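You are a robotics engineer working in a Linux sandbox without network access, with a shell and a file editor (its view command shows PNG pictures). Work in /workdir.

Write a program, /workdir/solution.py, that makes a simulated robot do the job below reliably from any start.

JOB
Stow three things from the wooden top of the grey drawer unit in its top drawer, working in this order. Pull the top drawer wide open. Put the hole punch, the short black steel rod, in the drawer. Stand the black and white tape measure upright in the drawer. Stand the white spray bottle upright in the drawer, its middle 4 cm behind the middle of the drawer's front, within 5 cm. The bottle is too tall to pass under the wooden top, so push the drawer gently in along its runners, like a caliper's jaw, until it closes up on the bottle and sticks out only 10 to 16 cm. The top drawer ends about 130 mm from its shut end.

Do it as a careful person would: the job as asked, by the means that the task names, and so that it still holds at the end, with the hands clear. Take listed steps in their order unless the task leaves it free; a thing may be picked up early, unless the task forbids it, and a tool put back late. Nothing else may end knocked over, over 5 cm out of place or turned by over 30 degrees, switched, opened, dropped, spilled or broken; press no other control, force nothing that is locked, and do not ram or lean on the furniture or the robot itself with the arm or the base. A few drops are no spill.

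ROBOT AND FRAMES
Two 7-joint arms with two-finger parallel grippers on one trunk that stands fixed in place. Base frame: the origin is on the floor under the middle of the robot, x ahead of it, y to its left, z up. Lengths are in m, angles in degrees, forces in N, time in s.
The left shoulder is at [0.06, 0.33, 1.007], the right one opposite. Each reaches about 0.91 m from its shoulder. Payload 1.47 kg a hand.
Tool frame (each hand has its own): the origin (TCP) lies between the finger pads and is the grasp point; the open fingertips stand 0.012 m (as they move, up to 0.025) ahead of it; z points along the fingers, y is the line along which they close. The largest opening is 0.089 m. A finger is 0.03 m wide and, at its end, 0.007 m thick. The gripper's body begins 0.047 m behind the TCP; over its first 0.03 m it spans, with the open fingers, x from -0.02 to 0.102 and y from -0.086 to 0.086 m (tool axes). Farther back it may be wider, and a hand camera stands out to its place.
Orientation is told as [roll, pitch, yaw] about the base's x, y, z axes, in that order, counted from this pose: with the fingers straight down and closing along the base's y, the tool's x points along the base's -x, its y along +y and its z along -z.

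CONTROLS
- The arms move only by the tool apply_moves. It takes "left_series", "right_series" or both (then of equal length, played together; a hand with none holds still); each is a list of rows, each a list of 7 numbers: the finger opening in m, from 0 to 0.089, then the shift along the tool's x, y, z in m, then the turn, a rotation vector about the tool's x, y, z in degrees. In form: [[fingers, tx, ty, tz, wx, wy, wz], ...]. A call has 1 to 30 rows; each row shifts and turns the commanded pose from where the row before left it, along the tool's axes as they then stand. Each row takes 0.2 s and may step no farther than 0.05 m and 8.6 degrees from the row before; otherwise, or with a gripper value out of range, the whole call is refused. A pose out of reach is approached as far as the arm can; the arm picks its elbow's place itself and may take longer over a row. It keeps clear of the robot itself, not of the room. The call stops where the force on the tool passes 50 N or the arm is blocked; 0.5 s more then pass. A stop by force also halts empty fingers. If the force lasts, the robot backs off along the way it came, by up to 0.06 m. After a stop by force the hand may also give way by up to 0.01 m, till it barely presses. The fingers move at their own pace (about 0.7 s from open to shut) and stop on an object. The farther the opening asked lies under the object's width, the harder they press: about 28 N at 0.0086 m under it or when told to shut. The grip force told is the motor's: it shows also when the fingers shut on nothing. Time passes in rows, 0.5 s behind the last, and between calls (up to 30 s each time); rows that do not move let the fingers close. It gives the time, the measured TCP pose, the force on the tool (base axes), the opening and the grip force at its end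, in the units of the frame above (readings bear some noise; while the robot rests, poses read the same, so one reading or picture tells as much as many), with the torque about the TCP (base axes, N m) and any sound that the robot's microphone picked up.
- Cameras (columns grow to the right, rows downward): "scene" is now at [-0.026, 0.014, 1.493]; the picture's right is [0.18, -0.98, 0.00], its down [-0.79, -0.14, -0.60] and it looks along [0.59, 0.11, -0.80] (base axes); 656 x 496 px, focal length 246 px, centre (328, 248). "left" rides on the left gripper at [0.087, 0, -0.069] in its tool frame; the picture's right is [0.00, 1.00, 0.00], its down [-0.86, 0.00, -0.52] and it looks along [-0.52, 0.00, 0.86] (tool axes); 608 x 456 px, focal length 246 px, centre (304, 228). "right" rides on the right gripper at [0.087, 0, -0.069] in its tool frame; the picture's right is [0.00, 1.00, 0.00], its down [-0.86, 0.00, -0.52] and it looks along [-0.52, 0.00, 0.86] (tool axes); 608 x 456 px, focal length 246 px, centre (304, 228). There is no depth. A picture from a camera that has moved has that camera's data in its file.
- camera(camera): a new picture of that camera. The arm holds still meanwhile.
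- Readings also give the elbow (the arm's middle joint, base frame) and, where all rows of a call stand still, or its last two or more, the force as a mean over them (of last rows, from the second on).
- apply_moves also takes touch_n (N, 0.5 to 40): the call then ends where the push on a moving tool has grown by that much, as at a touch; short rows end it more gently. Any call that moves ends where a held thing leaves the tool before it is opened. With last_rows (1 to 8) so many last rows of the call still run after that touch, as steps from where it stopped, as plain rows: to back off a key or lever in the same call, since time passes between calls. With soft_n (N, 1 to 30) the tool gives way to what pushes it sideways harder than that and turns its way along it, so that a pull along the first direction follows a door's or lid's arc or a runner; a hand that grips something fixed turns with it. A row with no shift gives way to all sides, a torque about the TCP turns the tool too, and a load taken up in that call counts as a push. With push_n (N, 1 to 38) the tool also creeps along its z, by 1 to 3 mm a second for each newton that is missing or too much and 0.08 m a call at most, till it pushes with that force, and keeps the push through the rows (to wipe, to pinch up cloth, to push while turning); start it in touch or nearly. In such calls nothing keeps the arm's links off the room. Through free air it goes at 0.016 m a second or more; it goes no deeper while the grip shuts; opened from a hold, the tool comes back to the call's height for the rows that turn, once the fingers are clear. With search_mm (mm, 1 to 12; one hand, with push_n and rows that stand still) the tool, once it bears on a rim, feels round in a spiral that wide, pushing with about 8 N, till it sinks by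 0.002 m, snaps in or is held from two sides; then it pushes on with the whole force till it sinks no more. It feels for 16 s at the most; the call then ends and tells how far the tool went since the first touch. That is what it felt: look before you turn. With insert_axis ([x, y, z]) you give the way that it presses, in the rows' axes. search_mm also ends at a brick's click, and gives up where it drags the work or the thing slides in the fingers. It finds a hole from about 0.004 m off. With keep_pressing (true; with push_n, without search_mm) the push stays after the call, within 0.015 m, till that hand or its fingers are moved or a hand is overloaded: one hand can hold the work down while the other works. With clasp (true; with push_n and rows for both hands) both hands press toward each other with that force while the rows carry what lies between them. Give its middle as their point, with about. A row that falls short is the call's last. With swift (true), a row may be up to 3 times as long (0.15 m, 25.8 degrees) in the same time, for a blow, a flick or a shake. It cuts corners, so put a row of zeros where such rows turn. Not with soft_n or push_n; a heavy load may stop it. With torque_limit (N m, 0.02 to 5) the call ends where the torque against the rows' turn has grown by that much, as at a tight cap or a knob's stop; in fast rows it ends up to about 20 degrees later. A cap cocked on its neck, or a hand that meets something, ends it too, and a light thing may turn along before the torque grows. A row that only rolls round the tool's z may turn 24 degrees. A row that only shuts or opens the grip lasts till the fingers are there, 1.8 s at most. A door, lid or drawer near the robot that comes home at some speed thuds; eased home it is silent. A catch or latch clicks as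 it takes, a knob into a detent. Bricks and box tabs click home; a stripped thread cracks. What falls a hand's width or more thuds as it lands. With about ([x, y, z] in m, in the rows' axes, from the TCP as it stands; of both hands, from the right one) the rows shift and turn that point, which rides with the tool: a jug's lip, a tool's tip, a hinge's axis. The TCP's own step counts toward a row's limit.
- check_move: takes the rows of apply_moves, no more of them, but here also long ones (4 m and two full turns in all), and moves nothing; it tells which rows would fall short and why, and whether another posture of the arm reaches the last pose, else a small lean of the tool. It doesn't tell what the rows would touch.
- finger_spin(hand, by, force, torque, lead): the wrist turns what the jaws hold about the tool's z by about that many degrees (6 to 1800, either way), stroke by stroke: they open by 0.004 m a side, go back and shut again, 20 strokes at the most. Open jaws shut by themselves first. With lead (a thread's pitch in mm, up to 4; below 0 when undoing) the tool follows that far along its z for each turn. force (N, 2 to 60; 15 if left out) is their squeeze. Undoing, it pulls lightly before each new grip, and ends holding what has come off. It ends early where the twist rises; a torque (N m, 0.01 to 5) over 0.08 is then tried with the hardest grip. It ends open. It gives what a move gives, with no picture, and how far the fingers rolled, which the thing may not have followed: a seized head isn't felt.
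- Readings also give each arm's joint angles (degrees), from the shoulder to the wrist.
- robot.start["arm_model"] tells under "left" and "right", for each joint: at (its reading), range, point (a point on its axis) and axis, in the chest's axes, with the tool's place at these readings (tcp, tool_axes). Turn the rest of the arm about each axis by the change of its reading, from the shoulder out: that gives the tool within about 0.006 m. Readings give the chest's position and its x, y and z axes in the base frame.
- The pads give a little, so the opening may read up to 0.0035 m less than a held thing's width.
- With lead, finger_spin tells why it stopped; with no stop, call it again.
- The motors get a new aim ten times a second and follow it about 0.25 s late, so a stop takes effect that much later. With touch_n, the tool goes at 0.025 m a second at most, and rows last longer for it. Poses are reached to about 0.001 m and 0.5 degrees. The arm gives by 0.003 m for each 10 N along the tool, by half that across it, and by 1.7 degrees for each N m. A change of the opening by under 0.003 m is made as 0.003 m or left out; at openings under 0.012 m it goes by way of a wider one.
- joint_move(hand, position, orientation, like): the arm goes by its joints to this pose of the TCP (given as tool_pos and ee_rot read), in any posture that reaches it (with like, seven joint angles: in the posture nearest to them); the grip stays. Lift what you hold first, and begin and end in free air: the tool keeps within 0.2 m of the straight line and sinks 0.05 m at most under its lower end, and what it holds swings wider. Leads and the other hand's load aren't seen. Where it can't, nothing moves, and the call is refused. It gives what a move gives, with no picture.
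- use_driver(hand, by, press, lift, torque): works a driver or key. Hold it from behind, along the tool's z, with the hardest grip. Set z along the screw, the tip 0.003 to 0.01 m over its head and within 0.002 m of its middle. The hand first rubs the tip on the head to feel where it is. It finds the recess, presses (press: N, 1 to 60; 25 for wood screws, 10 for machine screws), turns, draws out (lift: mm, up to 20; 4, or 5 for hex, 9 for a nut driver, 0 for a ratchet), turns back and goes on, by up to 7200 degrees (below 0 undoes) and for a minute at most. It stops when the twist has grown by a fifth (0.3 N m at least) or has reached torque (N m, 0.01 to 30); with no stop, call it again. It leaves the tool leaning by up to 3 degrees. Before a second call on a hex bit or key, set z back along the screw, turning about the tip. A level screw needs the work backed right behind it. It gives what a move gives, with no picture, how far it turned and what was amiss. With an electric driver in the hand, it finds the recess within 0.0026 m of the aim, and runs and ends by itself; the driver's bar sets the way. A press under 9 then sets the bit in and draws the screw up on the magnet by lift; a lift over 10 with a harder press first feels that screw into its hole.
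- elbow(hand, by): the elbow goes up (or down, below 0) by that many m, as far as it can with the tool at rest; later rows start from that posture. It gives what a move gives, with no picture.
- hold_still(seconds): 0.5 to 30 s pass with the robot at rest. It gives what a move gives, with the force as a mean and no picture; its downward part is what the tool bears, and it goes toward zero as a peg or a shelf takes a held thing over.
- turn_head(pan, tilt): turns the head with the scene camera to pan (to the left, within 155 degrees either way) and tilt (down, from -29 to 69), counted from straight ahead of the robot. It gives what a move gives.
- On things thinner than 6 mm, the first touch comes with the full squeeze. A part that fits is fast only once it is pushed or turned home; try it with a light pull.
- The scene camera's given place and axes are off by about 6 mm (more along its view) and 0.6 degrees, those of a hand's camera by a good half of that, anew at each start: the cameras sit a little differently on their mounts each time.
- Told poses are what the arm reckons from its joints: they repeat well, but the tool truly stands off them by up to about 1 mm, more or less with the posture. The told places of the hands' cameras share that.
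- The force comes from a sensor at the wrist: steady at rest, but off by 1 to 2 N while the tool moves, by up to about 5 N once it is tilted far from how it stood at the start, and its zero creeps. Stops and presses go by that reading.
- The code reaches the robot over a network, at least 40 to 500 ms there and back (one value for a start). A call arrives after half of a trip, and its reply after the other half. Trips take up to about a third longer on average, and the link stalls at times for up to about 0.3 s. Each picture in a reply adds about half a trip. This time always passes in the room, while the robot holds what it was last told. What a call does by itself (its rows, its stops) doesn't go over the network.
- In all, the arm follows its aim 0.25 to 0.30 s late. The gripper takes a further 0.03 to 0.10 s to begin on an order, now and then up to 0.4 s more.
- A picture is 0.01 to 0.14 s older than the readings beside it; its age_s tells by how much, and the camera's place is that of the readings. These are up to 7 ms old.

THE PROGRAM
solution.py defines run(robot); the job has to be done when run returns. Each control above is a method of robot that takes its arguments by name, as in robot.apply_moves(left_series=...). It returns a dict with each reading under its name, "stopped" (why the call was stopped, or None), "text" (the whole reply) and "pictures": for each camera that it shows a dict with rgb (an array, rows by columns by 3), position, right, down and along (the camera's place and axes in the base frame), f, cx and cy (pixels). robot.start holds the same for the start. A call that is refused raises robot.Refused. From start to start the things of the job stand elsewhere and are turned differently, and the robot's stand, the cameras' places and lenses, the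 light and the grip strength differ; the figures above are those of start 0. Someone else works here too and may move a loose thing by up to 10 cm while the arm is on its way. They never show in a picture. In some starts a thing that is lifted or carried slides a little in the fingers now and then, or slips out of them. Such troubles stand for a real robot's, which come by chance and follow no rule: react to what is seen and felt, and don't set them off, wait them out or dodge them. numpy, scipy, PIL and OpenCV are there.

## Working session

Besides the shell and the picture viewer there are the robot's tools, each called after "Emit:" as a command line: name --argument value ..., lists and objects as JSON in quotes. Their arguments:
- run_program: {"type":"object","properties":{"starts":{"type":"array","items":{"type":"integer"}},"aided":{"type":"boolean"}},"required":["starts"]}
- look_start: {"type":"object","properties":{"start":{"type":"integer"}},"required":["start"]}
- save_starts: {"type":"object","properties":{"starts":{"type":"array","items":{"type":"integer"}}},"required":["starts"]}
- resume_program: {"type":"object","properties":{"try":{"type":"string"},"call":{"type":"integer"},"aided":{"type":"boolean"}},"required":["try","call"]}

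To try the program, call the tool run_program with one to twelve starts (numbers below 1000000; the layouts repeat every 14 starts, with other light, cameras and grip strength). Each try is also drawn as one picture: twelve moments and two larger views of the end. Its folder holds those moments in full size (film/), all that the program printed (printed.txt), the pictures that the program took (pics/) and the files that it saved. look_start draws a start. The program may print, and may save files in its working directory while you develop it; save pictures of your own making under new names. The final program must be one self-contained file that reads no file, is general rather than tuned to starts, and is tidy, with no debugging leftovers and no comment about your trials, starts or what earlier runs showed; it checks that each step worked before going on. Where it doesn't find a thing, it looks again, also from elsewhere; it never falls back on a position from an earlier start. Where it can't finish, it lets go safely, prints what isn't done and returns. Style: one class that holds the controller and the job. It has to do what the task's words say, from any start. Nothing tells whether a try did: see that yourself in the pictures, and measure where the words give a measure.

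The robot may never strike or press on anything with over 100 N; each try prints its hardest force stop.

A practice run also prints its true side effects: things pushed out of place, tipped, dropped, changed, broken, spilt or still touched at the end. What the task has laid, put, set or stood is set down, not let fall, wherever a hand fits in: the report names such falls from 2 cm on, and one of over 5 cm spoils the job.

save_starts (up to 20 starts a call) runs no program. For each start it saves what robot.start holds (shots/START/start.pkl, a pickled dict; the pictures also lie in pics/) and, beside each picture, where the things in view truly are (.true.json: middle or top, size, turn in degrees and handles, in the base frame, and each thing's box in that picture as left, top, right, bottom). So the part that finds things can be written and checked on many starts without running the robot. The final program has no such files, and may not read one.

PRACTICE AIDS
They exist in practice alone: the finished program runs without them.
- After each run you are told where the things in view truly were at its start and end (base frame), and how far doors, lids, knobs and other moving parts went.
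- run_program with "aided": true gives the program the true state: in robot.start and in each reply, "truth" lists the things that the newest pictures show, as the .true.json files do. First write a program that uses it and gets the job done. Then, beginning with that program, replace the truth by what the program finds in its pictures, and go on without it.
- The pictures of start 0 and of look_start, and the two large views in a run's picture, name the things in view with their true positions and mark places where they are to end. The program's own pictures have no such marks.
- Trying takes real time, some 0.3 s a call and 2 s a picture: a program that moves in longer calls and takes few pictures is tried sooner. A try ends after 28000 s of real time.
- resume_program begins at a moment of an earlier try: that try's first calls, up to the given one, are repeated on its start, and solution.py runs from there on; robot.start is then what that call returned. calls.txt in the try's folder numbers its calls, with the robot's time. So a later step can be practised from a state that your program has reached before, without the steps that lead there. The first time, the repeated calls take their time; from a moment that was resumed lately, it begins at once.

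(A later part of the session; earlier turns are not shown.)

```bash
cd /workdir/dev; ls -la; wc -l stow.py aid.py; sed -n 1,420p stow.py
```

```text
total 168
drwxr-xr-x 2 agent agent  4096 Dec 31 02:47 .
drwxr-xr-x 7 agent agent  4096 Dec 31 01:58 ..
-rw-r--r-- 1 agent agent  4245 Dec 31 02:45 aid.py
-rw-r--r-- 1 agent agent  1165 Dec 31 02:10 c1.py
-rw-r--r-- 1 agent agent   878 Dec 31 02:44 d1.py
-rw-r--r-- 1 agent agent   519 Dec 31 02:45 d2.py
-rw-r--r-- 1 agent agent   605 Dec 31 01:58 e1.py
-rw-r--r-- 1 agent agent   956 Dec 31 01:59 e2.py
-rw-r--r-- 1 agent agent  1221 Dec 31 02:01 e3.py
-rw-r--r-- 1 agent agent  1139 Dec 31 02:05 e4.py
-rw-r--r-- 1 agent agent   402 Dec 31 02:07 e5.py
-rw-r--r-- 1 agent agent   411 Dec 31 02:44 fake.py
-rw-r--r-- 1 agent agent  2589 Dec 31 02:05 lib0.py
-rw-r--r-- 1 agent agent   742 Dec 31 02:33 logs.py
-rw-r--r-- 1 agent agent   804 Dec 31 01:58 mont.py
-rw-r--r-- 1 agent agent  1334 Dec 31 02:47 pv.py
-rw-r--r-- 1 agent agent   523 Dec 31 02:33 s1.py
-rw-r--r-- 1 agent agent  2028 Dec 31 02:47 s2.py
-rw-r--r-- 1 agent agent   742 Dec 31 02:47 s3.py
-rw-r--r-- 1 agent agent 48043 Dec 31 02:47 stow.py
-rw-r--r-- 1 agent agent 29462 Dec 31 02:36 stow_v1.py
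-rw-r--r-- 1 agent agent   293 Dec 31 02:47 v1.py
-rw-r--r-- 1 agent agent  1577 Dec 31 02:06 vz.py
  913 stow.py
   66 aid.py
  979 total
"""Stow a hole punch, a tape measure and a spray bottle in the top drawer of a drawer unit.

Poses are 4 x 4 matrices in the frame of the unit: its origin is the middle of the wooden top's
upper front edge, x points into the unit, y to the left and z up. Lengths are in m.
"""
import itertools

import cv2
import numpy as np
from numpy.linalg import inv, norm
from scipy.spatial.transform import Rotation


def shift(x=0.0, y=0.0, z=0.0):
    pose = np.eye(4)
    pose[:3, 3] = x, y, z
    return pose


def turn(axis, degrees):
    i, j = {"x": (1, 2), "y": (2, 0), "z": (0, 1)}[axis]
    pose = np.eye(4)
    pose[i, i] = pose[j, j] = np.cos(np.radians(degrees))
    pose[j, i] = np.sin(np.radians(degrees))
    pose[i, j] = -pose[j, i]
    return pose


def aim(position, heading=0.0, tilt=0.0, roll=0.0):
    """Tool pose whose fingers lean by tilt from straight down toward heading."""
    down = np.diag([-1.0, 1.0, -1.0, 1.0])
    return shift(*position) @ turn("z", heading) @ turn("y", -tilt) @ down @ turn("z", roll)


def carry_points(poses, points):
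    return points @ np.swapaxes(poses[..., :3, :3], -1, -2) + poses[..., None, :3, 3]


def apart(a, b):
    """Distance and angle (degrees) between poses."""
    cosine = (np.sum(a[..., :3, :3] * b[..., :3, :3], axis=(-1, -2)) - 1) / 2
    return norm(a[..., :3, 3] - b[..., :3, 3], axis=-1), np.degrees(np.arccos(np.clip(cosine, -1, 1)))


def direction(vectors):
    return vectors / np.maximum(norm(vectors, axis=-1, keepdims=True), 1e-9)


def dot(a, b):
    return np.sum(a * b, axis=-1)


def angle_between(a, b):
    return np.degrees(np.arccos(np.clip(dot(a, b), -1, 1)))


def block(low, high, pose=np.eye(4), margin=0.0):
    """Box as its middle's pose and its half sizes."""
    low, high = np.array(low, float), np.array(high, float)
    return pose @ shift(*(low + high) / 2), (high - low) / 2 + margin


def ramp(values, low, high):
    return np.clip((values - low) / (high - low), 0, 1)


def lattice(*axes):
    return np.array(list(itertools.product(*axes)), float)


def rings(*sections):
    """Points round a body whose sections (z, half length, half width) are ovals."""
    angles = np.linspace(0, 2 * np.pi, 16, endpoint=False)
    return np.array([(a * np.cos(t), b * np.sin(t), z) for z, a, b in sections for t in angles])


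def slab(outline, *ys):
    """Points of a plate with this outline (x, z) between the given y."""
    return np.array([(x, y, z) for x, z in outline for y in ys])


def arc(radius, height, degrees):
    return [(radius * np.cos(t), height + radius * np.sin(t)) for t in np.radians(np.arange(0, degrees + 1, 20))]


def climb(score, state, moves, rounds):
    """Pattern search: make any move that raises the score, with ever smaller steps."""
    best, size = score(state), 1.0
    for _ in range(60):
        before = best
        for move, sign in itertools.product(moves, (1, -1)):
            trial = move(state, sign * size)
            value = score(trial)
            if value > best:
                best, state = value, trial
        if best == before:
            size /= 2
            if size < 0.5 ** rounds:
                break
    return best, state


HANDS = {"left": 1, "right": -1}
OPEN = 0.088
UPPER_ARM, FOREARM, WRIST_OFFSET, HAND_LENGTH = 0.298, 0.351, 0.076, 0.247
PLATE_EDGE = 0.16
PARKED_JOINTS = [0, -50, -16, 123, 12, 93, 122]

TOP_DEPTH, TOP_HALF_WIDTH, TOP_THICKNESS = 0.59, 0.305, 0.03
FRONT_FACE, FRONT_THICKNESS, FRONT_TOP = 0.029, 0.032, -0.029
HANDLE_LEVEL, FLOOR_LEVEL, INNER_HALF_WIDTH = -0.0955, -0.135, 0.228
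TOP_POINTS = lattice(np.linspace(0, TOP_DEPTH, 12), np.linspace(-TOP_HALF_WIDTH, TOP_HALF_WIDTH, 12), (-TOP_THICKNESS, 0))
BOTTLE_SETBACK, LIFT = 0.04, 0.025

YAWS = range(0, 360, 15)

PUNCH, TAPE, BOTTLE = "hole punch", "tape measure", "spray bottle"

# The paints that a part may bear; NOT_BLACK is the rim that sets a thin black part off.
WOOD, WHITE, BLACK, ORANGE, WHITE_OR_ORANGE, WHITE_OR_BLACK, NOT_BLACK = range(1, 8)

# A thing's frame lies in the middle of its underside, x along its length. "boxes" and "balls"
# bound it; "grips" are (tool pose, width, cost); "rests" are the ways it can stand or lie.
THINGS = {
    PUNCH: {
        "boxes": [((-0.048, -0.008, 0), (0.048, 0.008, 0.015))],
        "balls": [(x, 0, 0.008, 0.008) for x in np.linspace(-0.042, 0.042, 7)],
        "grips": [(aim((0.0, 0, 0.006), heading + skew, tilt, roll), 0.012, tilt / 25 + abs(skew) / 10)
                  for heading in (0, 180) for skew in (0, -20, 20)
                  for tilt in (0, 10, 20, 30, 40) for roll in (0, 180) if tilt or not heading],
        "rests": [np.eye(4)],
        "parts": [(BLACK, rings((-0.047, 0.003, 0.003), (-0.03, 0.0055, 0.0055), (0.047, 0.006, 0.006))[:, [2, 1, 0]] + (0, 0, 0.006))],
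        "rim": lattice((-0.058, 0.058), (-0.018, 0.018), (0.006,)),
        "mark": (BLACK, (0, 0, 0.006), 0.006),
    },
    TAPE: {
        "boxes": [((-0.036, -0.016, 0), (0.036, 0.016, 0.067))],
        "balls": [(x, 0, z, 0.017) for x in (-0.022, 0, 0.022) for z in (0.017, 0.05)],
        "grips": [(aim((0, 0, height), heading + side, tilt, roll), width, cost + tilt / 60)
                  for heading, height, width, cost in ((0, 0.035, 0.032, 0), (90, 0.03, 0.072, 1.5))
                  for side in (0, 180) for tilt in range(0, 181, 10) for roll in (0, 180) if tilt or not side],
        "rests": [np.eye(4)] + [shift(z=height) @ turn(axis, angle) @ shift(z=-0.0335) for axis, angle, height in
                                (("x", 90, 0.016), ("x", -90, 0.016), ("y", 90, 0.036), ("y", 180, 0.0335))],
        "parts": [(BLACK, slab(arc(0.035, 0.032, 180) + [(-0.035, 0), (0.035, 0)], -0.0155, 0.0155))]
        + [(WHITE, slab(arc(0.026, 0.033, 340), y)) for y in (-0.016, 0.016)]
        + [(WHITE_OR_BLACK, lattice((-0.02, 0.02), (y,), (0.018, 0.048))) for y in (-0.017, 0.017)],
        "mark": (BLACK, (0, 0, 0.0335), 0.02),
    },
    BOTTLE: {
        "boxes": [((-0.055, -0.032, 0), (0.055, 0.032, 0.13)), ((-0.04, -0.027, 0.13), (0.04, 0.027, 0.195)),
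                  ((-0.062, -0.019, 0.195), (0.044, 0.019, 0.272))],
        "balls": [(x, 0, z, 0.029) for x in (-0.025, 0.025) for z in (0.029, 0.07, 0.11)]
        + [(0, 0, 0.16, 0.025), (0, 0, 0.2, 0.02), (-0.04, 0, 0.21, 0.012)]
        + [(x, 0, 0.25, 0.02) for x in (-0.042, -0.01, 0.024)],
        "grips": [(aim((ahead * np.sin(np.radians(tilt)), 0, 0.252), heading, tilt, roll), 0.027, tilt / 45)
                  for heading, ahead in ((180, -0.005), (0, -0.022))
                  for tilt in range(0, 81, 10) for roll in (0, 180) if tilt or heading]
        + [(aim((0, 0, 0.188), 180 + side, tilt, roll) @ shift(z=-0.008), 0.027, 3 + abs(side) / 50)
           for side in (0, -25, 25, -50, 50) for tilt in (65, 80, 90) for roll in (0, 180)],
        "rests": [np.eye(4)] + [shift(z=0.029) @ turn("x", angle) @ shift(z=-0.22) for angle in (90, -90)],
        "parts": [(WHITE, rings((0.002, 0.051, 0.028), (0.1, 0.052, 0.029), (0.135, 0.038, 0.023))),
                  (WHITE, rings((0.135, 0.038, 0.023), (0.172, 0.014, 0.013))),
                  (WHITE, rings((0.172, 0.013, 0.013), (0.205, 0.013, 0.013))),
                  (ORANGE, rings((0.205, 0.0155, 0.0155), (0.225, 0.0155, 0.0155))),
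                  (ORANGE, rings((0.225, 0.01, 0.01), (0.236, 0.01, 0.01))),
                  (WHITE, slab([(-0.044, 0.242), (-0.044, 0.268), (0.03, 0.269), (0.04, 0.24), (0, 0.236)], -0.013, 0.013)),
                  (ORANGE, lattice((-0.058, -0.044), (-0.009, 0.009), (0.246, 0.264))),
                  (ORANGE, slab([(-0.046, 0.198), (-0.041, 0.198), (-0.028, 0.24), (-0.04, 0.242)], -0.006, 0.006))]
        + [(WHITE_OR_ORANGE, lattice((-0.042, 0.042), (y * 0.6,), (0.01, 0.09))) for y in (-0.029, 0.029)],
        "mark": (ORANGE, (0, 0, 0.22), 0.012),
    },
}


class Stower:
    """The controller and the job."""

    def __init__(self, robot):
        self.robot = robot
        self.state = dict(robot.start)
        self.unit = np.eye(4)
        self.opening = 0.0
        self.jaws = {hand: OPEN for hand in HANDS}
        self.places = {}
        self.held = None
        self.set_down = set()
        self.unit_touched = False
        self.wood_tones = {}

    # ---- Moving the arms ----

    def call(self, control, **arguments):
        reply = getattr(self.robot, control)(**arguments)
        self.state.update(reply)
        return reply

    def tool(self, hand):
        roll, pitch, yaw = self.state[f"{hand}_ee_rot"]
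        pose = turn("z", yaw) @ turn("y", pitch) @ turn("x", roll) @ aim((0, 0, 0))
        return inv(self.unit) @ shift(*self.state[f"{hand}_tool_pos"]) @ pose

    def width(self, hand):
        return self.state[f"{hand}_gripper_width"]

    def force(self, hand):
        return self.unit[:3, :3].T @ self.state[f"{hand}_force"]

    def rows(self, hand, path, stride, swing):
        """Rows that take the tool through the poses of path."""
        rows, here = [], self.tool(hand)
        for there in path:
            offset = there[:3, 3] - here[:3, 3]
            rotation = Rotation.from_matrix(here[:3, :3].T @ there[:3, :3]).as_rotvec()
            count = int(max(norm(offset) / stride, np.degrees(norm(rotation)) / swing)) + 1
            for k in range(count):
                axes = here[:3, :3] @ Rotation.from_rotvec(rotation * k / count).as_matrix()
                rows.append([self.jaws[hand], *(axes.T @ offset / count).tolist(),
                             *np.degrees(rotation / count).tolist()])
            here = there
        return rows

    def reachable(self, hand, path):
        reply = self.robot.check_move(**{f"{hand}_series": self.rows(hand, path, 1.0, 180)})
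        return "fall short" not in reply["text"]

    def glide(self, hand, path, stride=0.035, swing=8.0, **options):
        """Follow path; returns why the arm stopped early, or None."""
        rows = self.rows(hand, path, stride, swing)
        for first in range(0, len(rows), 30):
            stopped = self.call("apply_moves", **{f"{hand}_series": rows[first:first + 30]}, **options)["stopped"]
            if stopped:
                return stopped
        return None

    def move(self, hand, path, **options):
        """Follow path to its end, or raise."""
        stopped = self.glide(hand, path, **options)
        distance, angle = apart(self.tool(hand), path[-1])
        if stopped or distance > 0.012 or angle > 5:
            raise RuntimeError(f"the {hand} hand did not arrive: {stopped or 'out of reach'}")

    def feel(self, hand, goal, newtons=3.0, stride=0.005):
        """Go toward goal until the tool meets something; tells whether it did."""
        return bool(self.glide(hand, [goal], stride, touch_n=newtons))

    def set_jaws(self, hand, width, **options):
        self.jaws[hand] = float(width)
        self.call("apply_moves", **{f"{hand}_series": [[self.jaws[hand], 0, 0, 0, 0, 0, 0]] * 2}, **options)
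        return self.width(hand)

    def parking(self, hand):
        """Pose beside the drawer, out of the head's view, from which the hand's camera sees the top."""
        side = HANDS[hand]
        return inv(self.unit) @ aim((0.3, 0.38 * side, 1.2), -45 * side, 28)

    def parked(self, hand):
        distance, angle = apart(self.tool(hand), self.parking(hand))
        return distance < 0.02 and angle < 8

    def travel(self, hand, goal):
        """Go to goal by a clear route; False if there is none."""
        for path in self.routes(hand, self.tool(hand), goal, self.jaws[hand]):
            if self.reachable(hand, path):
                self.move(hand, path)
                return True
        return False

    def park(self, *hands):
        for hand in hands:
            if self.parked(hand):
                continue
            self.jaws[hand] = OPEN
            if not self.travel(hand, self.parking(hand)):
                self.glide(hand, [shift(z=max(0.02, 0.35 - self.tool(hand)[2, 3])) @ self.tool(hand)], touch_n=10)
            if not self.parked(hand) or np.abs(np.subtract(self.state[f"{hand}_joint angles"], PARKED_JOINTS)).max() > 25:
                pose = self.unit @ self.parking(hand) @ inv(aim((0, 0, 0)))
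                self.call("joint_move", hand=hand, position=pose[:3, 3].tolist(), like=PARKED_JOINTS,
                          orientation=Rotation.from_matrix(pose[:3, :3]).as_euler("xyz", degrees=True).tolist())

    # ---- The robot's shape and the room's ----

    @staticmethod
    def fingertip(width):
        """How far the fingertips stand ahead of the TCP at this opening."""
        return np.sqrt(0.055 ** 2 - (width / 2 - 0.008) ** 2) - 0.0294

    def hand_balls(self, width):
        """Spheres (x, y, z, radius) that cover the hand, in the tool frame."""
        tip, half = self.fingertip(width), width / 2
        side = [(x, half + 0.004, tip - 0.004, 0.004) for x in (-0.012, 0, 0.012)]
        side += [(x, half + 0.007, tip - back, 0.008) for x in (-0.009, 0.009) for back in (0.018, 0.034)]
        side += [(0, half + 0.014, tip - 0.052, 0.015), (0, 0.041 + 0.4 * width, -0.045 - 0.3 * width, 0.015),
                 (-0.01, 0.04, -0.06, 0.015), (0.02, 0.04, -0.06, 0.015),
                 (0.005, 0.024, -0.08, 0.035), (0.003, 0.018, -0.115, 0.04), (0, 0.014, -0.15, 0.042)]
        middle = [(-0.044, 0, -0.097, 0.026), (0.087, 0, -0.078, 0.028), (0.055, 0, -0.1, 0.016),
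                  (0, 0, -0.19, 0.046), (0, 0, -0.23, 0.046), (0, 0, -0.27, 0.046)]
        return np.array(side + [(x, -y, z, r) for x, y, z, r in side] + middle)

    def shoulder(self, hand):
        point = np.add(self.robot.start["arm_model"][hand]["point"][1], self.robot.start["chest position"])
        return carry_points(inv(self.unit), point[None])[0]

    def posture(self, hand, poses):
        """Wrist, elbow, the last joint's angle from its stop, and the cost of the arm's strain."""
        shoulder, axis = self.shoulder(hand), poses[..., :3, 2]
        heel = poses[..., :3, 3] - HAND_LENGTH * axis

        def across(vectors, normal):
            return direction(vectors - normal * dot(vectors, normal)[..., None])

        span = norm(heel + WRIST_OFFSET * across(shoulder - heel, axis) - shoulder, axis=-1)
        elbow = shoulder + (0, 0, 0.1)
        for _ in range(3):
            crank = across(elbow - heel, axis)
            wrist = heel + WRIST_OFFSET * crank
            line, length = direction(wrist - shoulder), norm(wrist - shoulder, axis=-1, keepdims=True)
            along = np.clip((length ** 2 + UPPER_ARM ** 2 - FOREARM ** 2) / (2 * length), -UPPER_ARM, UPPER_ARM)
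            elbow = shoulder + along * line + np.sqrt(UPPER_ARM ** 2 - along ** 2) * across(np.array([0, 0, 1.0]), line)
        twist = np.degrees(np.arctan2(dot(crank, poses[..., :3, 1]), dot(crank, poses[..., :3, 0]))) % 360
        forearm = direction(wrist - elbow)
        bend = angle_between(direction(heel - elbow), axis)
        roll = angle_between(across(axis, forearm), across(shoulder - elbow, forearm))
        strain = (np.maximum(span - 0.6, 0) / 0.03 + np.maximum(0.3 - span, 0) / 0.05
                  + np.maximum(np.abs(twist - 180) - 135, 0) / 20
                  + np.maximum(25 - bend, 0) / 15 + np.maximum(bend - 125, 0) / 20
                  + np.maximum(roll - 75, 0) / 20)
        return wrist, elbow, twist, np.where((span > 0.643) | (span < 0.2), np.inf, strain)

    def inner_face(self):
        return FRONT_FACE + FRONT_THICKNESS - self.opening

    def obstacles(self, hand, ignore):
        """Boxes to keep off; the first two are the faces that things stand on."""
        face, inner = FRONT_FACE - self.opening, self.inner_face()
        boxes = [block((0, -TOP_HALF_WIDTH, -TOP_THICKNESS), (TOP_DEPTH, TOP_HALF_WIDTH, 0)),
                 block((inner, -0.25, -0.17), (0.1, 0.25, FLOOR_LEVEL)),
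                 block((FRONT_FACE, -0.29, -0.9), (TOP_DEPTH, 0.29, -TOP_THICKNESS)),
                 block((0.12, -2, -0.9), (1, -0.37, 1.5)),
                 block((TOP_DEPTH, -2, -0.9), (1, 2, 1.5)),
                 block((-2, 0.74, -0.9), (1, 2, 1.5)),
                 block((-0.07, -0.07, -0.32), (0.11, 0.07, 0.02), self.tool("left" if hand == "right" else "right"))]
        boxes += [block((inner, y - 0.012, -0.17), (0.1, y + 0.012, -0.04))
                  for y in (-INNER_HALF_WIDTH - 0.01, INNER_HALF_WIDTH + 0.01)]
        if "front" not in ignore:
            boxes += [block((face, -0.29, -0.175), (inner, 0.29, FRONT_TOP)),
                      block((face - 0.028, -0.05, HANDLE_LEVEL - 0.02), (face, 0.05, HANDLE_LEVEL + 0.02))]
        if "back" not in ignore:
            boxes.append(block((0.4, -TOP_HALF_WIDTH, 0), (TOP_DEPTH, TOP_HALF_WIDTH, 0.065)))
        for name, pose in self.places.items():
            if name not in ignore:
                boxes += [block(low, high, pose, 0.003) for low, high in THINGS[name]["boxes"]]
        return boxes

    def clearance(self, hand, poses, width, ignore=(), load=None):
        """Least gaps of arm, hand and load to the standing faces and to all else, and the strain."""
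        balls = self.hand_balls(width)
        if load:
            name, in_hand = load
            cover = np.array(THINGS[name]["balls"])
            balls = np.vstack([balls, np.column_stack([carry_points(in_hand, cover[:, :3]), cover[:, 3]])])
        wrist, elbow, twist, strain = self.posture(hand, poses)
        shares = np.linspace(0, 1, 6)
        forearm = wrist[..., None, :] + shares[:, None] * (elbow - wrist)[..., None, :]
        points = np.concatenate([carry_points(poses, balls[:, :3]), forearm], axis=-2).astype(np.float32)
        radii = np.concatenate([balls[:, 3], 0.055 + 0.035 * shares])
        gaps = []
        for pose, half in self.obstacles(hand, ignore):
            beyond = np.abs((points - pose[:3, 3].astype(np.float32)) @ pose[:3, :3].astype(np.float32)) - half.astype(np.float32)
            x, y, z = np.moveaxis(np.maximum(beyond, 0), -1, 0)
            gaps.append((np.sqrt(x * x + y * y + z * z) - radii).min(axis=-1))
        return np.min(gaps[:2], axis=0), np.min(gaps[2:], axis=0), twist, strain

    def pose_cost(self, hand, poses, width, ignore=(), load=None):
        ground, other, _, strain = self.clearance(hand, poses, width, ignore, load)
        return np.where((ground < -0.003) | (other < 0.001), np.inf, strain + np.maximum(0.03 - other, 0) / 0.012)

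    # ---- Seeing ----

    def project(self, view, points):
        """Pixels and depths of points."""
        seen = carry_points(view["lens"] @ self.unit, points)
        return seen[..., :2] / np.maximum(seen[..., 2:], 0.02) + view["offset"], seen[..., 2]

    def outline(self, view, points):
        """The outline of a convex body in sixteenths of a pixel, or None if it is behind the camera."""
        pixels, depths = self.project(view, points)
        ahead = depths > 0.02
        return cv2.convexHull(np.int32(16 * pixels[ahead]))[:, 0] if ahead.sum() > 2 else None

    def stencil(self, view, bodies, grow=0):
        mask = np.zeros(view["tones"].shape[1:], np.uint8)
        for points in bodies:
            outline = self.outline(view, points)
            if outline is not None:
                cv2.fillConvexPoly(mask, outline, 1, shift=4)
        return cv2.dilate(mask, np.ones((2 * grow + 1,) * 2, np.uint8)) > 0

    def own_hand(self, hand):
        """The convex pieces of a hand that its camera sees."""
        half, tip = self.width(hand) / 2 - 0.003, self.fingertip(self.width(hand)) + 0.003
        finger = np.array([(x, y, z) for x in (-0.02, 0.02) for y, z in
                           ((half, tip), (half + 0.014, tip), (half + 0.045, tip - 0.045), (0.095, -0.05), (0, -0.05))])
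        body = lattice((-0.03, 0.043), (-0.1, 0.1), (-0.08, -0.045))
        return [carry_points(self.tool(hand), piece) for piece in (finger, finger * (1, -1, 1), body)]

    def make_view(self, camera, picture):
        """A picture as the tones of its pixels (red, blue, brightness) and its projection."""
        axes = np.array([picture[key] for key in ("right", "down", "along")])
        lens = np.eye(4)
        lens[:3] = (np.array([[picture["f"], 0, picture["cx"] - 0.5], [0, picture["f"], picture["cy"] - 0.5], [0, 0, 1]])
                    @ np.column_stack([axes, -axes @ picture["position"]]))
        red, green, blue = np.moveaxis(np.log(cv2.GaussianBlur(np.float32(picture["rgb"]), (0, 0), 0.6) + 8), -1, 0)
        view = {"camera": camera, "lens": lens, "offset": np.zeros(2), "f": picture["f"],
                "tones": np.array([red - green, blue - green, np.maximum(red, green)])}
        view["eye"] = carry_points(inv(self.unit), np.array([picture["position"]]))[0]
        view["hidden"] = self.stencil(view, self.own_hand(camera) if camera in HANDS else [])
        return view

    def sort_colours(self, view, wooden, known):
        """Share each pixel among the paints, going by the wood's tone in this picture."""
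```

```bash
cd /workdir/dev; sed -n 420,913p stow.py | cut -c1-220 | head -260
```

```text
        """Share each pixel among the paints, going by the wood's tone in this picture."""
        red, blue, light = view["tones"]
        wooden = wooden & ~view["hidden"] & (red - blue > 0.42) & (red > 0.1) & (red < 0.36)
        if wooden.sum() > 500:
            self.wood_tones[view["camera"]] = np.median(red[wooden]), np.median(blue[wooden])
        wood_red, wood_blue = self.wood_tones.get(view["camera"], (0.22, -0.38))
        known = wooden | known & ~view["hidden"]
        black = ramp(np.median(light[known] if known.sum() > 500 else light) - light, 0.5, 0.95)
        orange = ramp(red - wood_red, 0.12, 0.3) * (1 - black)
        white = ramp(wood_red - red + blue - wood_blue, 0.15, 0.35) * (1 - black - orange)
        wood = 1 - black - orange - white
        view["shares"] = np.array([0 * wood, wood, white, black, orange, white + orange, white + black, -black / 2])

    def top_fit(self, view):
        """How much more of the top's outline is filled with wood than with anything else."""
        return (view["shares"][WOOD][self.stencil(view, [TOP_POINTS]) & ~view["hidden"]] - 0.5).sum()

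    def prepare(self, view, align):
        """Work out, for each pixel and paint, how much better that paint explains it than the bare unit."""
        drawer = lattice(np.linspace(self.inner_face() - 0.02, 0.02, 12), np.linspace(-0.26, 0.26, 14), (FLOOR_LEVEL, -0.05))
        self.sort_colours(view, self.stencil(view, [TOP_POINTS]), self.stencil(view, [drawer]))
        if align:
            moves = [lambda offset, size, axis=axis: offset + 2 * size * axis for axis in np.eye(2)]
            view["offset"] = climb(lambda offset: self.top_fit({**view, "offset": offset}), np.zeros(2), moves, 2)[1]
        shares = view["shares"]
        bare = np.where(self.stencil(view, [drawer]), shares[WHITE], 1 - shares[ORANGE])
        bare = np.where(self.stencil(view, [TOP_POINTS]), shares[WOOD], bare)
        view["gains"] = shares * ~view["hidden"]
        view["gains"][WOOD:NOT_BLACK] -= bare * ~view["hidden"]
        return view

    def look(self, camera, align=False):
        return self.prepare(self.make_view(camera, self.call("camera", camera=camera)["pictures"][camera]), align)

    def gains(self, view, name, pose):
        """Draw a thing at a pose; returns the gain of each pixel in the drawing's box."""
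        drawn = []
        for paint, points in THINGS[name]["parts"]:
            points = carry_points(pose, points)
            drawn.append((norm(points.mean(axis=0) - view["eye"]), paint, self.outline(view, points)))
        if "rim" in THINGS[name]:
            drawn.append((np.inf, NOT_BLACK, self.outline(view, carry_points(pose, THINGS[name]["rim"]))))
        drawn = sorted((part for part in drawn if part[2] is not None), key=lambda part: -part[0])
        if not drawn:
            return np.zeros(1)
        corners = np.vstack([outline for _, _, outline in drawn]) // 16
        (left, top), (right, bottom) = np.maximum(corners.min(axis=0), 0), np.maximum(corners.max(axis=0) + 2, 0)
        gains = view["gains"][:, top:bottom, left:right]
        if not gains.size:
            return np.zeros(1)
        paints = np.zeros(gains.shape[1:], np.uint8)
        for _, paint, outline in drawn:
            cv2.fillConvexPoly(paints, np.int32(outline - (16 * left, 16 * top)), paint, shift=4)
        return np.take_along_axis(gains, paints[None], 0)

    def support(self, views, name, pose):
        """How well the views bear a pose out; one in which the thing is covered counts little."""
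        sums = np.array([self.gains(view, name, pose).sum() for view in views])
        return np.maximum(sums, 0.3 * sums).sum()

    def guesses(self, views, name):
        """Poses that put a thing's most telling part where the views show that part's paint."""
        paint, mark, radius = THINGS[name]["mark"]
        found = []
        for level, xs, width in ((0.0, (-0.01, TOP_DEPTH - 0.1), TOP_HALF_WIDTH), (FLOOR_LEVEL, (self.inner_face(), 0.06), 0.25)):
            grid = np.stack(np.meshgrid(np.arange(*xs, 0.004), np.arange(-width, width, 0.004), [level]), -1)[:, :, 0]
            for rest in THINGS[name]["rests"] if grid.size else []:
                votes = np.zeros(grid.shape[:2], np.float32)
                for view in views:
                    pixels, depths = self.project(view, grid + carry_points(rest, np.array([mark]))[0])
                    votes += (depths > 0.05) * cv2.remap(np.maximum(view["gains"][paint], 0), np.float32(pixels), None, cv2.INTER_LINEAR)
                votes = cv2.GaussianBlur(votes, (0, 0), radius / 0.004)
                peaks = (votes == cv2.dilate(votes, np.ones((9, 9), np.uint8))) & (votes > 0.08)
                for spot in grid[peaks][np.argsort(-votes[peaks])[:3]]:
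                    found.append([shift(*spot) @ turn("z", yaw) @ rest for yaw in YAWS[::2]])
        return found

    def locate(self, views, name):
        """The pose at which the views show a thing best, and how sure that is from 0 to 1."""
        def score(pose):
            return self.support(views, name, pose)

        def spin(pose, size):
            centre = shift(*carry_points(pose, np.array([THINGS[name]["mark"][1]]))[0])
            return centre @ turn("z", 12 * size) @ inv(centre) @ pose

        moves = [spin] + [lambda pose, size, axis=axis: shift(*0.008 * size * axis) @ pose for axis in np.eye(3)[:2]]
        seeds = sorted(((score(pose), k, pose) for k, poses in enumerate(self.guesses(views, name)) for pose in poses),
                       key=lambda seed: -seed[0])
        seeds = [pose for n, (_, k, pose) in enumerate(seeds) if sum(seed[1] == k for seed in seeds[:n]) < 2][:8]
        fits = [climb(score, pose, moves, 1) for pose in seeds + ([self.places[name]] if name in self.places else [])]
        fits = [climb(score, pose, moves, 3) for _, pose in sorted(fits, key=lambda fit: -fit[0])[:2]]
        if not fits:
            return None, 0.0, 0.0
        best, pose = max(fits, key=lambda fit: fit[0])
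        gains = [self.gains(view, name, pose) for view in views]
        area = sum(max(gain.sum(), 0) * (norm(pose[:3, 3] - view["eye"]) / view["f"]) ** 2 for gain, view in zip(gains, views))
        return pose, best / (sum(np.abs(gain).sum() for gain in gains) + 10), area

    def discount(self, views, name):
        """Leave the pixels of a thing whose place is known out of the search for the others."""
        for view in views:
            bodies = [carry_points(self.places[name], points) for _, points in THINGS[name]["parts"]]
            view["gains"] *= ~self.stencil(view, bodies, 1)

    # ---- Planning ----

    def routes(self, hand, start, goal, width, ignore=(), load=None):
        """The best few clear paths between two poses, each by way of two more points."""
        relative = Rotation.from_matrix(goal[:3, :3] @ start[:3, :3].T)
        spin = 2 * np.arctan2(*relative.as_quat(canonical=True)[2:])
        lean = (Rotation.from_rotvec([0, 0, -spin]) * relative).as_rotvec()
        first, last = start[:3, 3], goal[:3, 3]
        one, two = (2 * first + last) / 3, (first + 2 * last) / 3
        vias = [(one + (0, y, z), two + (0, y, z)) for y in (0, -0.06, 0.06, -0.12, 0.12) for z in (0, 0.06, 0.14)]
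        corners = [np.array([x, end[1] + y, max(end[2], 0.03) + z]) for end in (first, last)
                   for x in (-0.08, -0.2) for y in (0, -0.12, 0.12) for z in (0, 0.1)]
        corners += [end + (0, 0, z) for end in (first, last) for z in (0.06, 0.14)]
        vias += [(via, (via + last) / 2) if norm(via - first) < norm(via - last) else ((first + via) / 2, via)
                 for via in corners]
        share = np.linspace(0, 1, 37)
        early, late = np.minimum(1.5 * share, 1), np.maximum(1.5 * share - 0.5, 0)
        weights = np.maximum(1 - np.abs(3 * share[:, None] - np.arange(4)), 0)
        lines = weights @ np.array([(first, *pair, last) for pair in vias])
        lengths = norm(np.diff(lines, axis=1), axis=-1).sum(axis=1)
        found = []
        for whole in (spin, spin - np.copysign(2 * np.pi, spin)):
            paths = np.tile(np.eye(4), (3, *lines.shape[:2], 1, 1))
            paths[..., :3, 3] = lines
            for k, timing in enumerate((share, early, late)):
                turning = Rotation.from_rotvec(timing[:, None] * [0, 0, whole]) * Rotation.from_rotvec(timing[:, None] * lean)
                paths[k, :, :, :3, :3] = turning.as_matrix() @ start[:3, :3]
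            ground, other, twist, strain = self.clearance(hand, paths, width, ignore, load)
            gap = np.minimum(ground + 0.01, other)
            least = np.minimum(gap[..., [0, -1]].min(axis=-1) - 0.002, 0.012)
            strain = np.minimum(strain, 6)
            cost = (4 * lengths + abs(whole) / 3 + strain.mean(axis=-1) + strain.max(axis=-1) / 2
                    + 150 * np.maximum(0.05 - (other if load else gap), 0).mean(axis=-1)
                    + 4 * (np.abs(np.diff(twist, axis=-1)) > 180).sum(axis=-1))
            if load:
                x, y = np.moveaxis((paths @ load[1])[..., :2, 3], -1, 0)
                outside = np.abs(y) - np.where(x > 0, TOP_HALF_WIDTH, INNER_HALF_WIDTH) + 0.05
                cost += (30 * ground + 30 * np.maximum(outside + 0.05, 0)).mean(axis=-1)
                cost[outside.max(axis=-1) > max(outside[0, 0, 0], 0) + 0.015] = np.inf
            cost[gap.min(axis=-1) < least] = np.inf
            for k in range(3):
                best = np.argmin(cost[k])
                found.append((cost[k, best], list(paths[k, best, 4::4])))
        return [path for cost, path in sorted(found, key=lambda entry: entry[0]) if np.isfinite(cost)]

    @staticmethod
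    def jaw_gap(name, width):
        """Opening with which the jaws come over a thing of this width."""
        return min(OPEN, width + (0.03 if name == PUNCH else 0.045))

    @staticmethod
    def level_under(pose):
        """Height of the face under a thing: the top's or the drawer floor's."""
        return 0.0 if pose[2, 3] > FLOOR_LEVEL / 2 and pose[0, 3] > -0.03 else FLOOR_LEVEL

    def grasp_pose(self, name, grip, width):
        """The grip on the thing where it is, raised so that the fingertips clear what it rests on."""
        pose = self.places[name] @ grip
        lowest = pose[2, 3] + self.fingertip(width) * pose[2, 2] - 0.015 * abs(pose[2, 0])
        return shift(z=max(0.0, self.level_under(self.places[name]) + 0.0015 - lowest)) @ pose

    def ignored(self, name):
        return (name, "back") if self.places[name][0, 3] > 0.33 else (name,)

    def spots_in_drawer(self, name):
        """Poses at which a thing may be set down, and their costs. The middle lane is the bottle's.

        The dear ones are way stations, from which the thing is taken anew with another grip."""
        if name == BOTTLE:
            spots = [(shift(self.inner_face() + BOTTLE_SETBACK) @ turn("z", yaw), 0) for yaw in (90, -90)]
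            spots += [(shift(x) @ turn("z", yaw), 6) for x in (-0.1, -0.15) for yaw in YAWS]
        else:
            spots = [(shift(x, y) @ turn("z", yaw), 0)
                     for x in (-0.09, -0.14, -0.19) for y in (-0.13, 0.13) for yaw in YAWS]
            spots += [(shift(-0.14) @ turn("z", yaw) @ rest, 8) for yaw in YAWS[::2] for rest in THINGS[name]["rests"][1:3]]
        return [(shift(z=FLOOR_LEVEL) @ pose, cost) for pose, cost in spots]

    def spots_aside(self, wanted):
        """Poses on the top at which a thing leaves the way to the wanted one free, and their costs."""
        return [(shift(x, y) @ turn("z", yaw), 40 * max(0.26 - abs(y - self.places[wanted][1, 3]), 0))
                for x in (0.07, 0.14) for y in np.linspace(-0.22, 0.22, 7) for yaw in YAWS[::2]]

    def placings(self, hand, start, load, width, spots):
        """Ways to set a held thing down, the best first, each as a cost and tool poses.

        The poses lead from past the top's edge down into the drawer, low along it and to rest."""
        name, in_hand = load
        targets, cost = map(np.array, zip(*spots))
        rest = targets @ inv(in_hand)
        entry = rest.copy()
        drop = self.level_under(start @ in_hand) - self.level_under(targets[0])
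        if name == BOTTLE and drop:
            entry[:, 0, 3] += (-0.07 - targets[:, 0, 3]) * (cost == 0)
        stages = [shift(z=LIFT + drop) @ entry, shift(z=LIFT) @ entry, shift(z=LIFT) @ rest, rest]
        gap = min(OPEN, width + 0.018)
        cost = (cost + 5 * apart(start, rest)[0] + apart(start, rest)[1] / 150
                + self.pose_cost(hand, np.array(stages), gap, (name,), load).max(axis=0)
                + self.pose_cost(hand, rest @ shift(z=-0.06), gap, (name,)) / 3)
        return [(cost[k], [stage[k] for stage in stages]) for k in np.argsort(cost)[:6] if np.isfinite(cost[k])]

    def carry_way(self, hand, start, load, width, spots, lead=()):
        """A path for a held thing that the arm can follow after lead, and the poses that end it."""
        for _, stages in self.placings(hand, start, load, width, spots):
            for path in self.routes(hand, start, stages[0], width, (load[0], "back"), load)[:2]:
                if self.reachable(hand, [*lead, *path, *stages[1:], stages[-1] @ shift(z=-0.06)]):
                    return path, stages
        return None

    def plan_pick(self, name, spots):
        """A hand, a grip and the path to a pose short of it, such that the thing can go to one of the spots."""
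        options, ignore = [], self.ignored(name)
        busy = [hand for hand in HANDS if not self.parked(hand)]
        for hand, (grip, width, cost) in itertools.product(HANDS, THINGS[name]["grips"]):
            pose = self.grasp_pose(name, grip, width)
            if abs(pose[2, 1]) > 0.2 or pose[2, 2] > 0.05:
                continue
            stages = np.array([pose, pose @ shift(z=-0.04), pose @ shift(z=-0.1), shift(z=LIFT) @ pose])
            cost += self.pose_cost(hand, stages, self.jaw_gap(name, width), ignore).max()
            if busy:
                cost += apart(self.tool(hand), pose)[1] / 45 if hand in busy else 3
            if np.isfinite(cost):
                load = name, inv(pose) @ self.places[name]
                for placing, _ in self.placings(hand, pose, load, width, spots)[:1]:
                    options.append((cost + placing, hand, grip, width, stages, load))
        for _, hand, grip, width, stages, load in sorted(options, key=lambda option: option[0])[:16]:
            self.park(*(other for other in HANDS if other != hand))
            pose, _, hover, lifted = stages
            for path in self.routes(hand, self.tool(hand), hover, self.jaw_gap(name, width))[:3]:
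                lead = path + [pose, lifted]
                if self.reachable(hand, lead):
                    if self.carry_way(hand, lifted, load, width, spots, lead):
                        return hand, grip, width, path
                    break
        return None

    # ---- The drawer ----

    def widest(self):
        """The opening at which the drawer's front is just short of the robot."""
        return min(0.44, self.unit[0, 3] + FRONT_FACE - PLATE_EDGE - 0.012)

    def note_opening(self, opening):
        for name, pose in self.places.items():
            if self.level_under(pose) == FLOOR_LEVEL:
                self.places[name] = shift(x=self.opening - opening) @ pose
        self.opening = opening

    def pull_handle(self, hand):
        """Pinch the cup pull from above and below and draw the drawer out by a hand's width."""
        def at(x):
            return aim((FRONT_FACE - self.opening + x, 0, HANDLE_LEVEL), 0, 90, -90 * HANDS[hand])

        gap = self.jaws[hand] = 0.07
        if not self.travel(hand, at(-0.1)):
            raise RuntimeError("the handle is out of reach")
```

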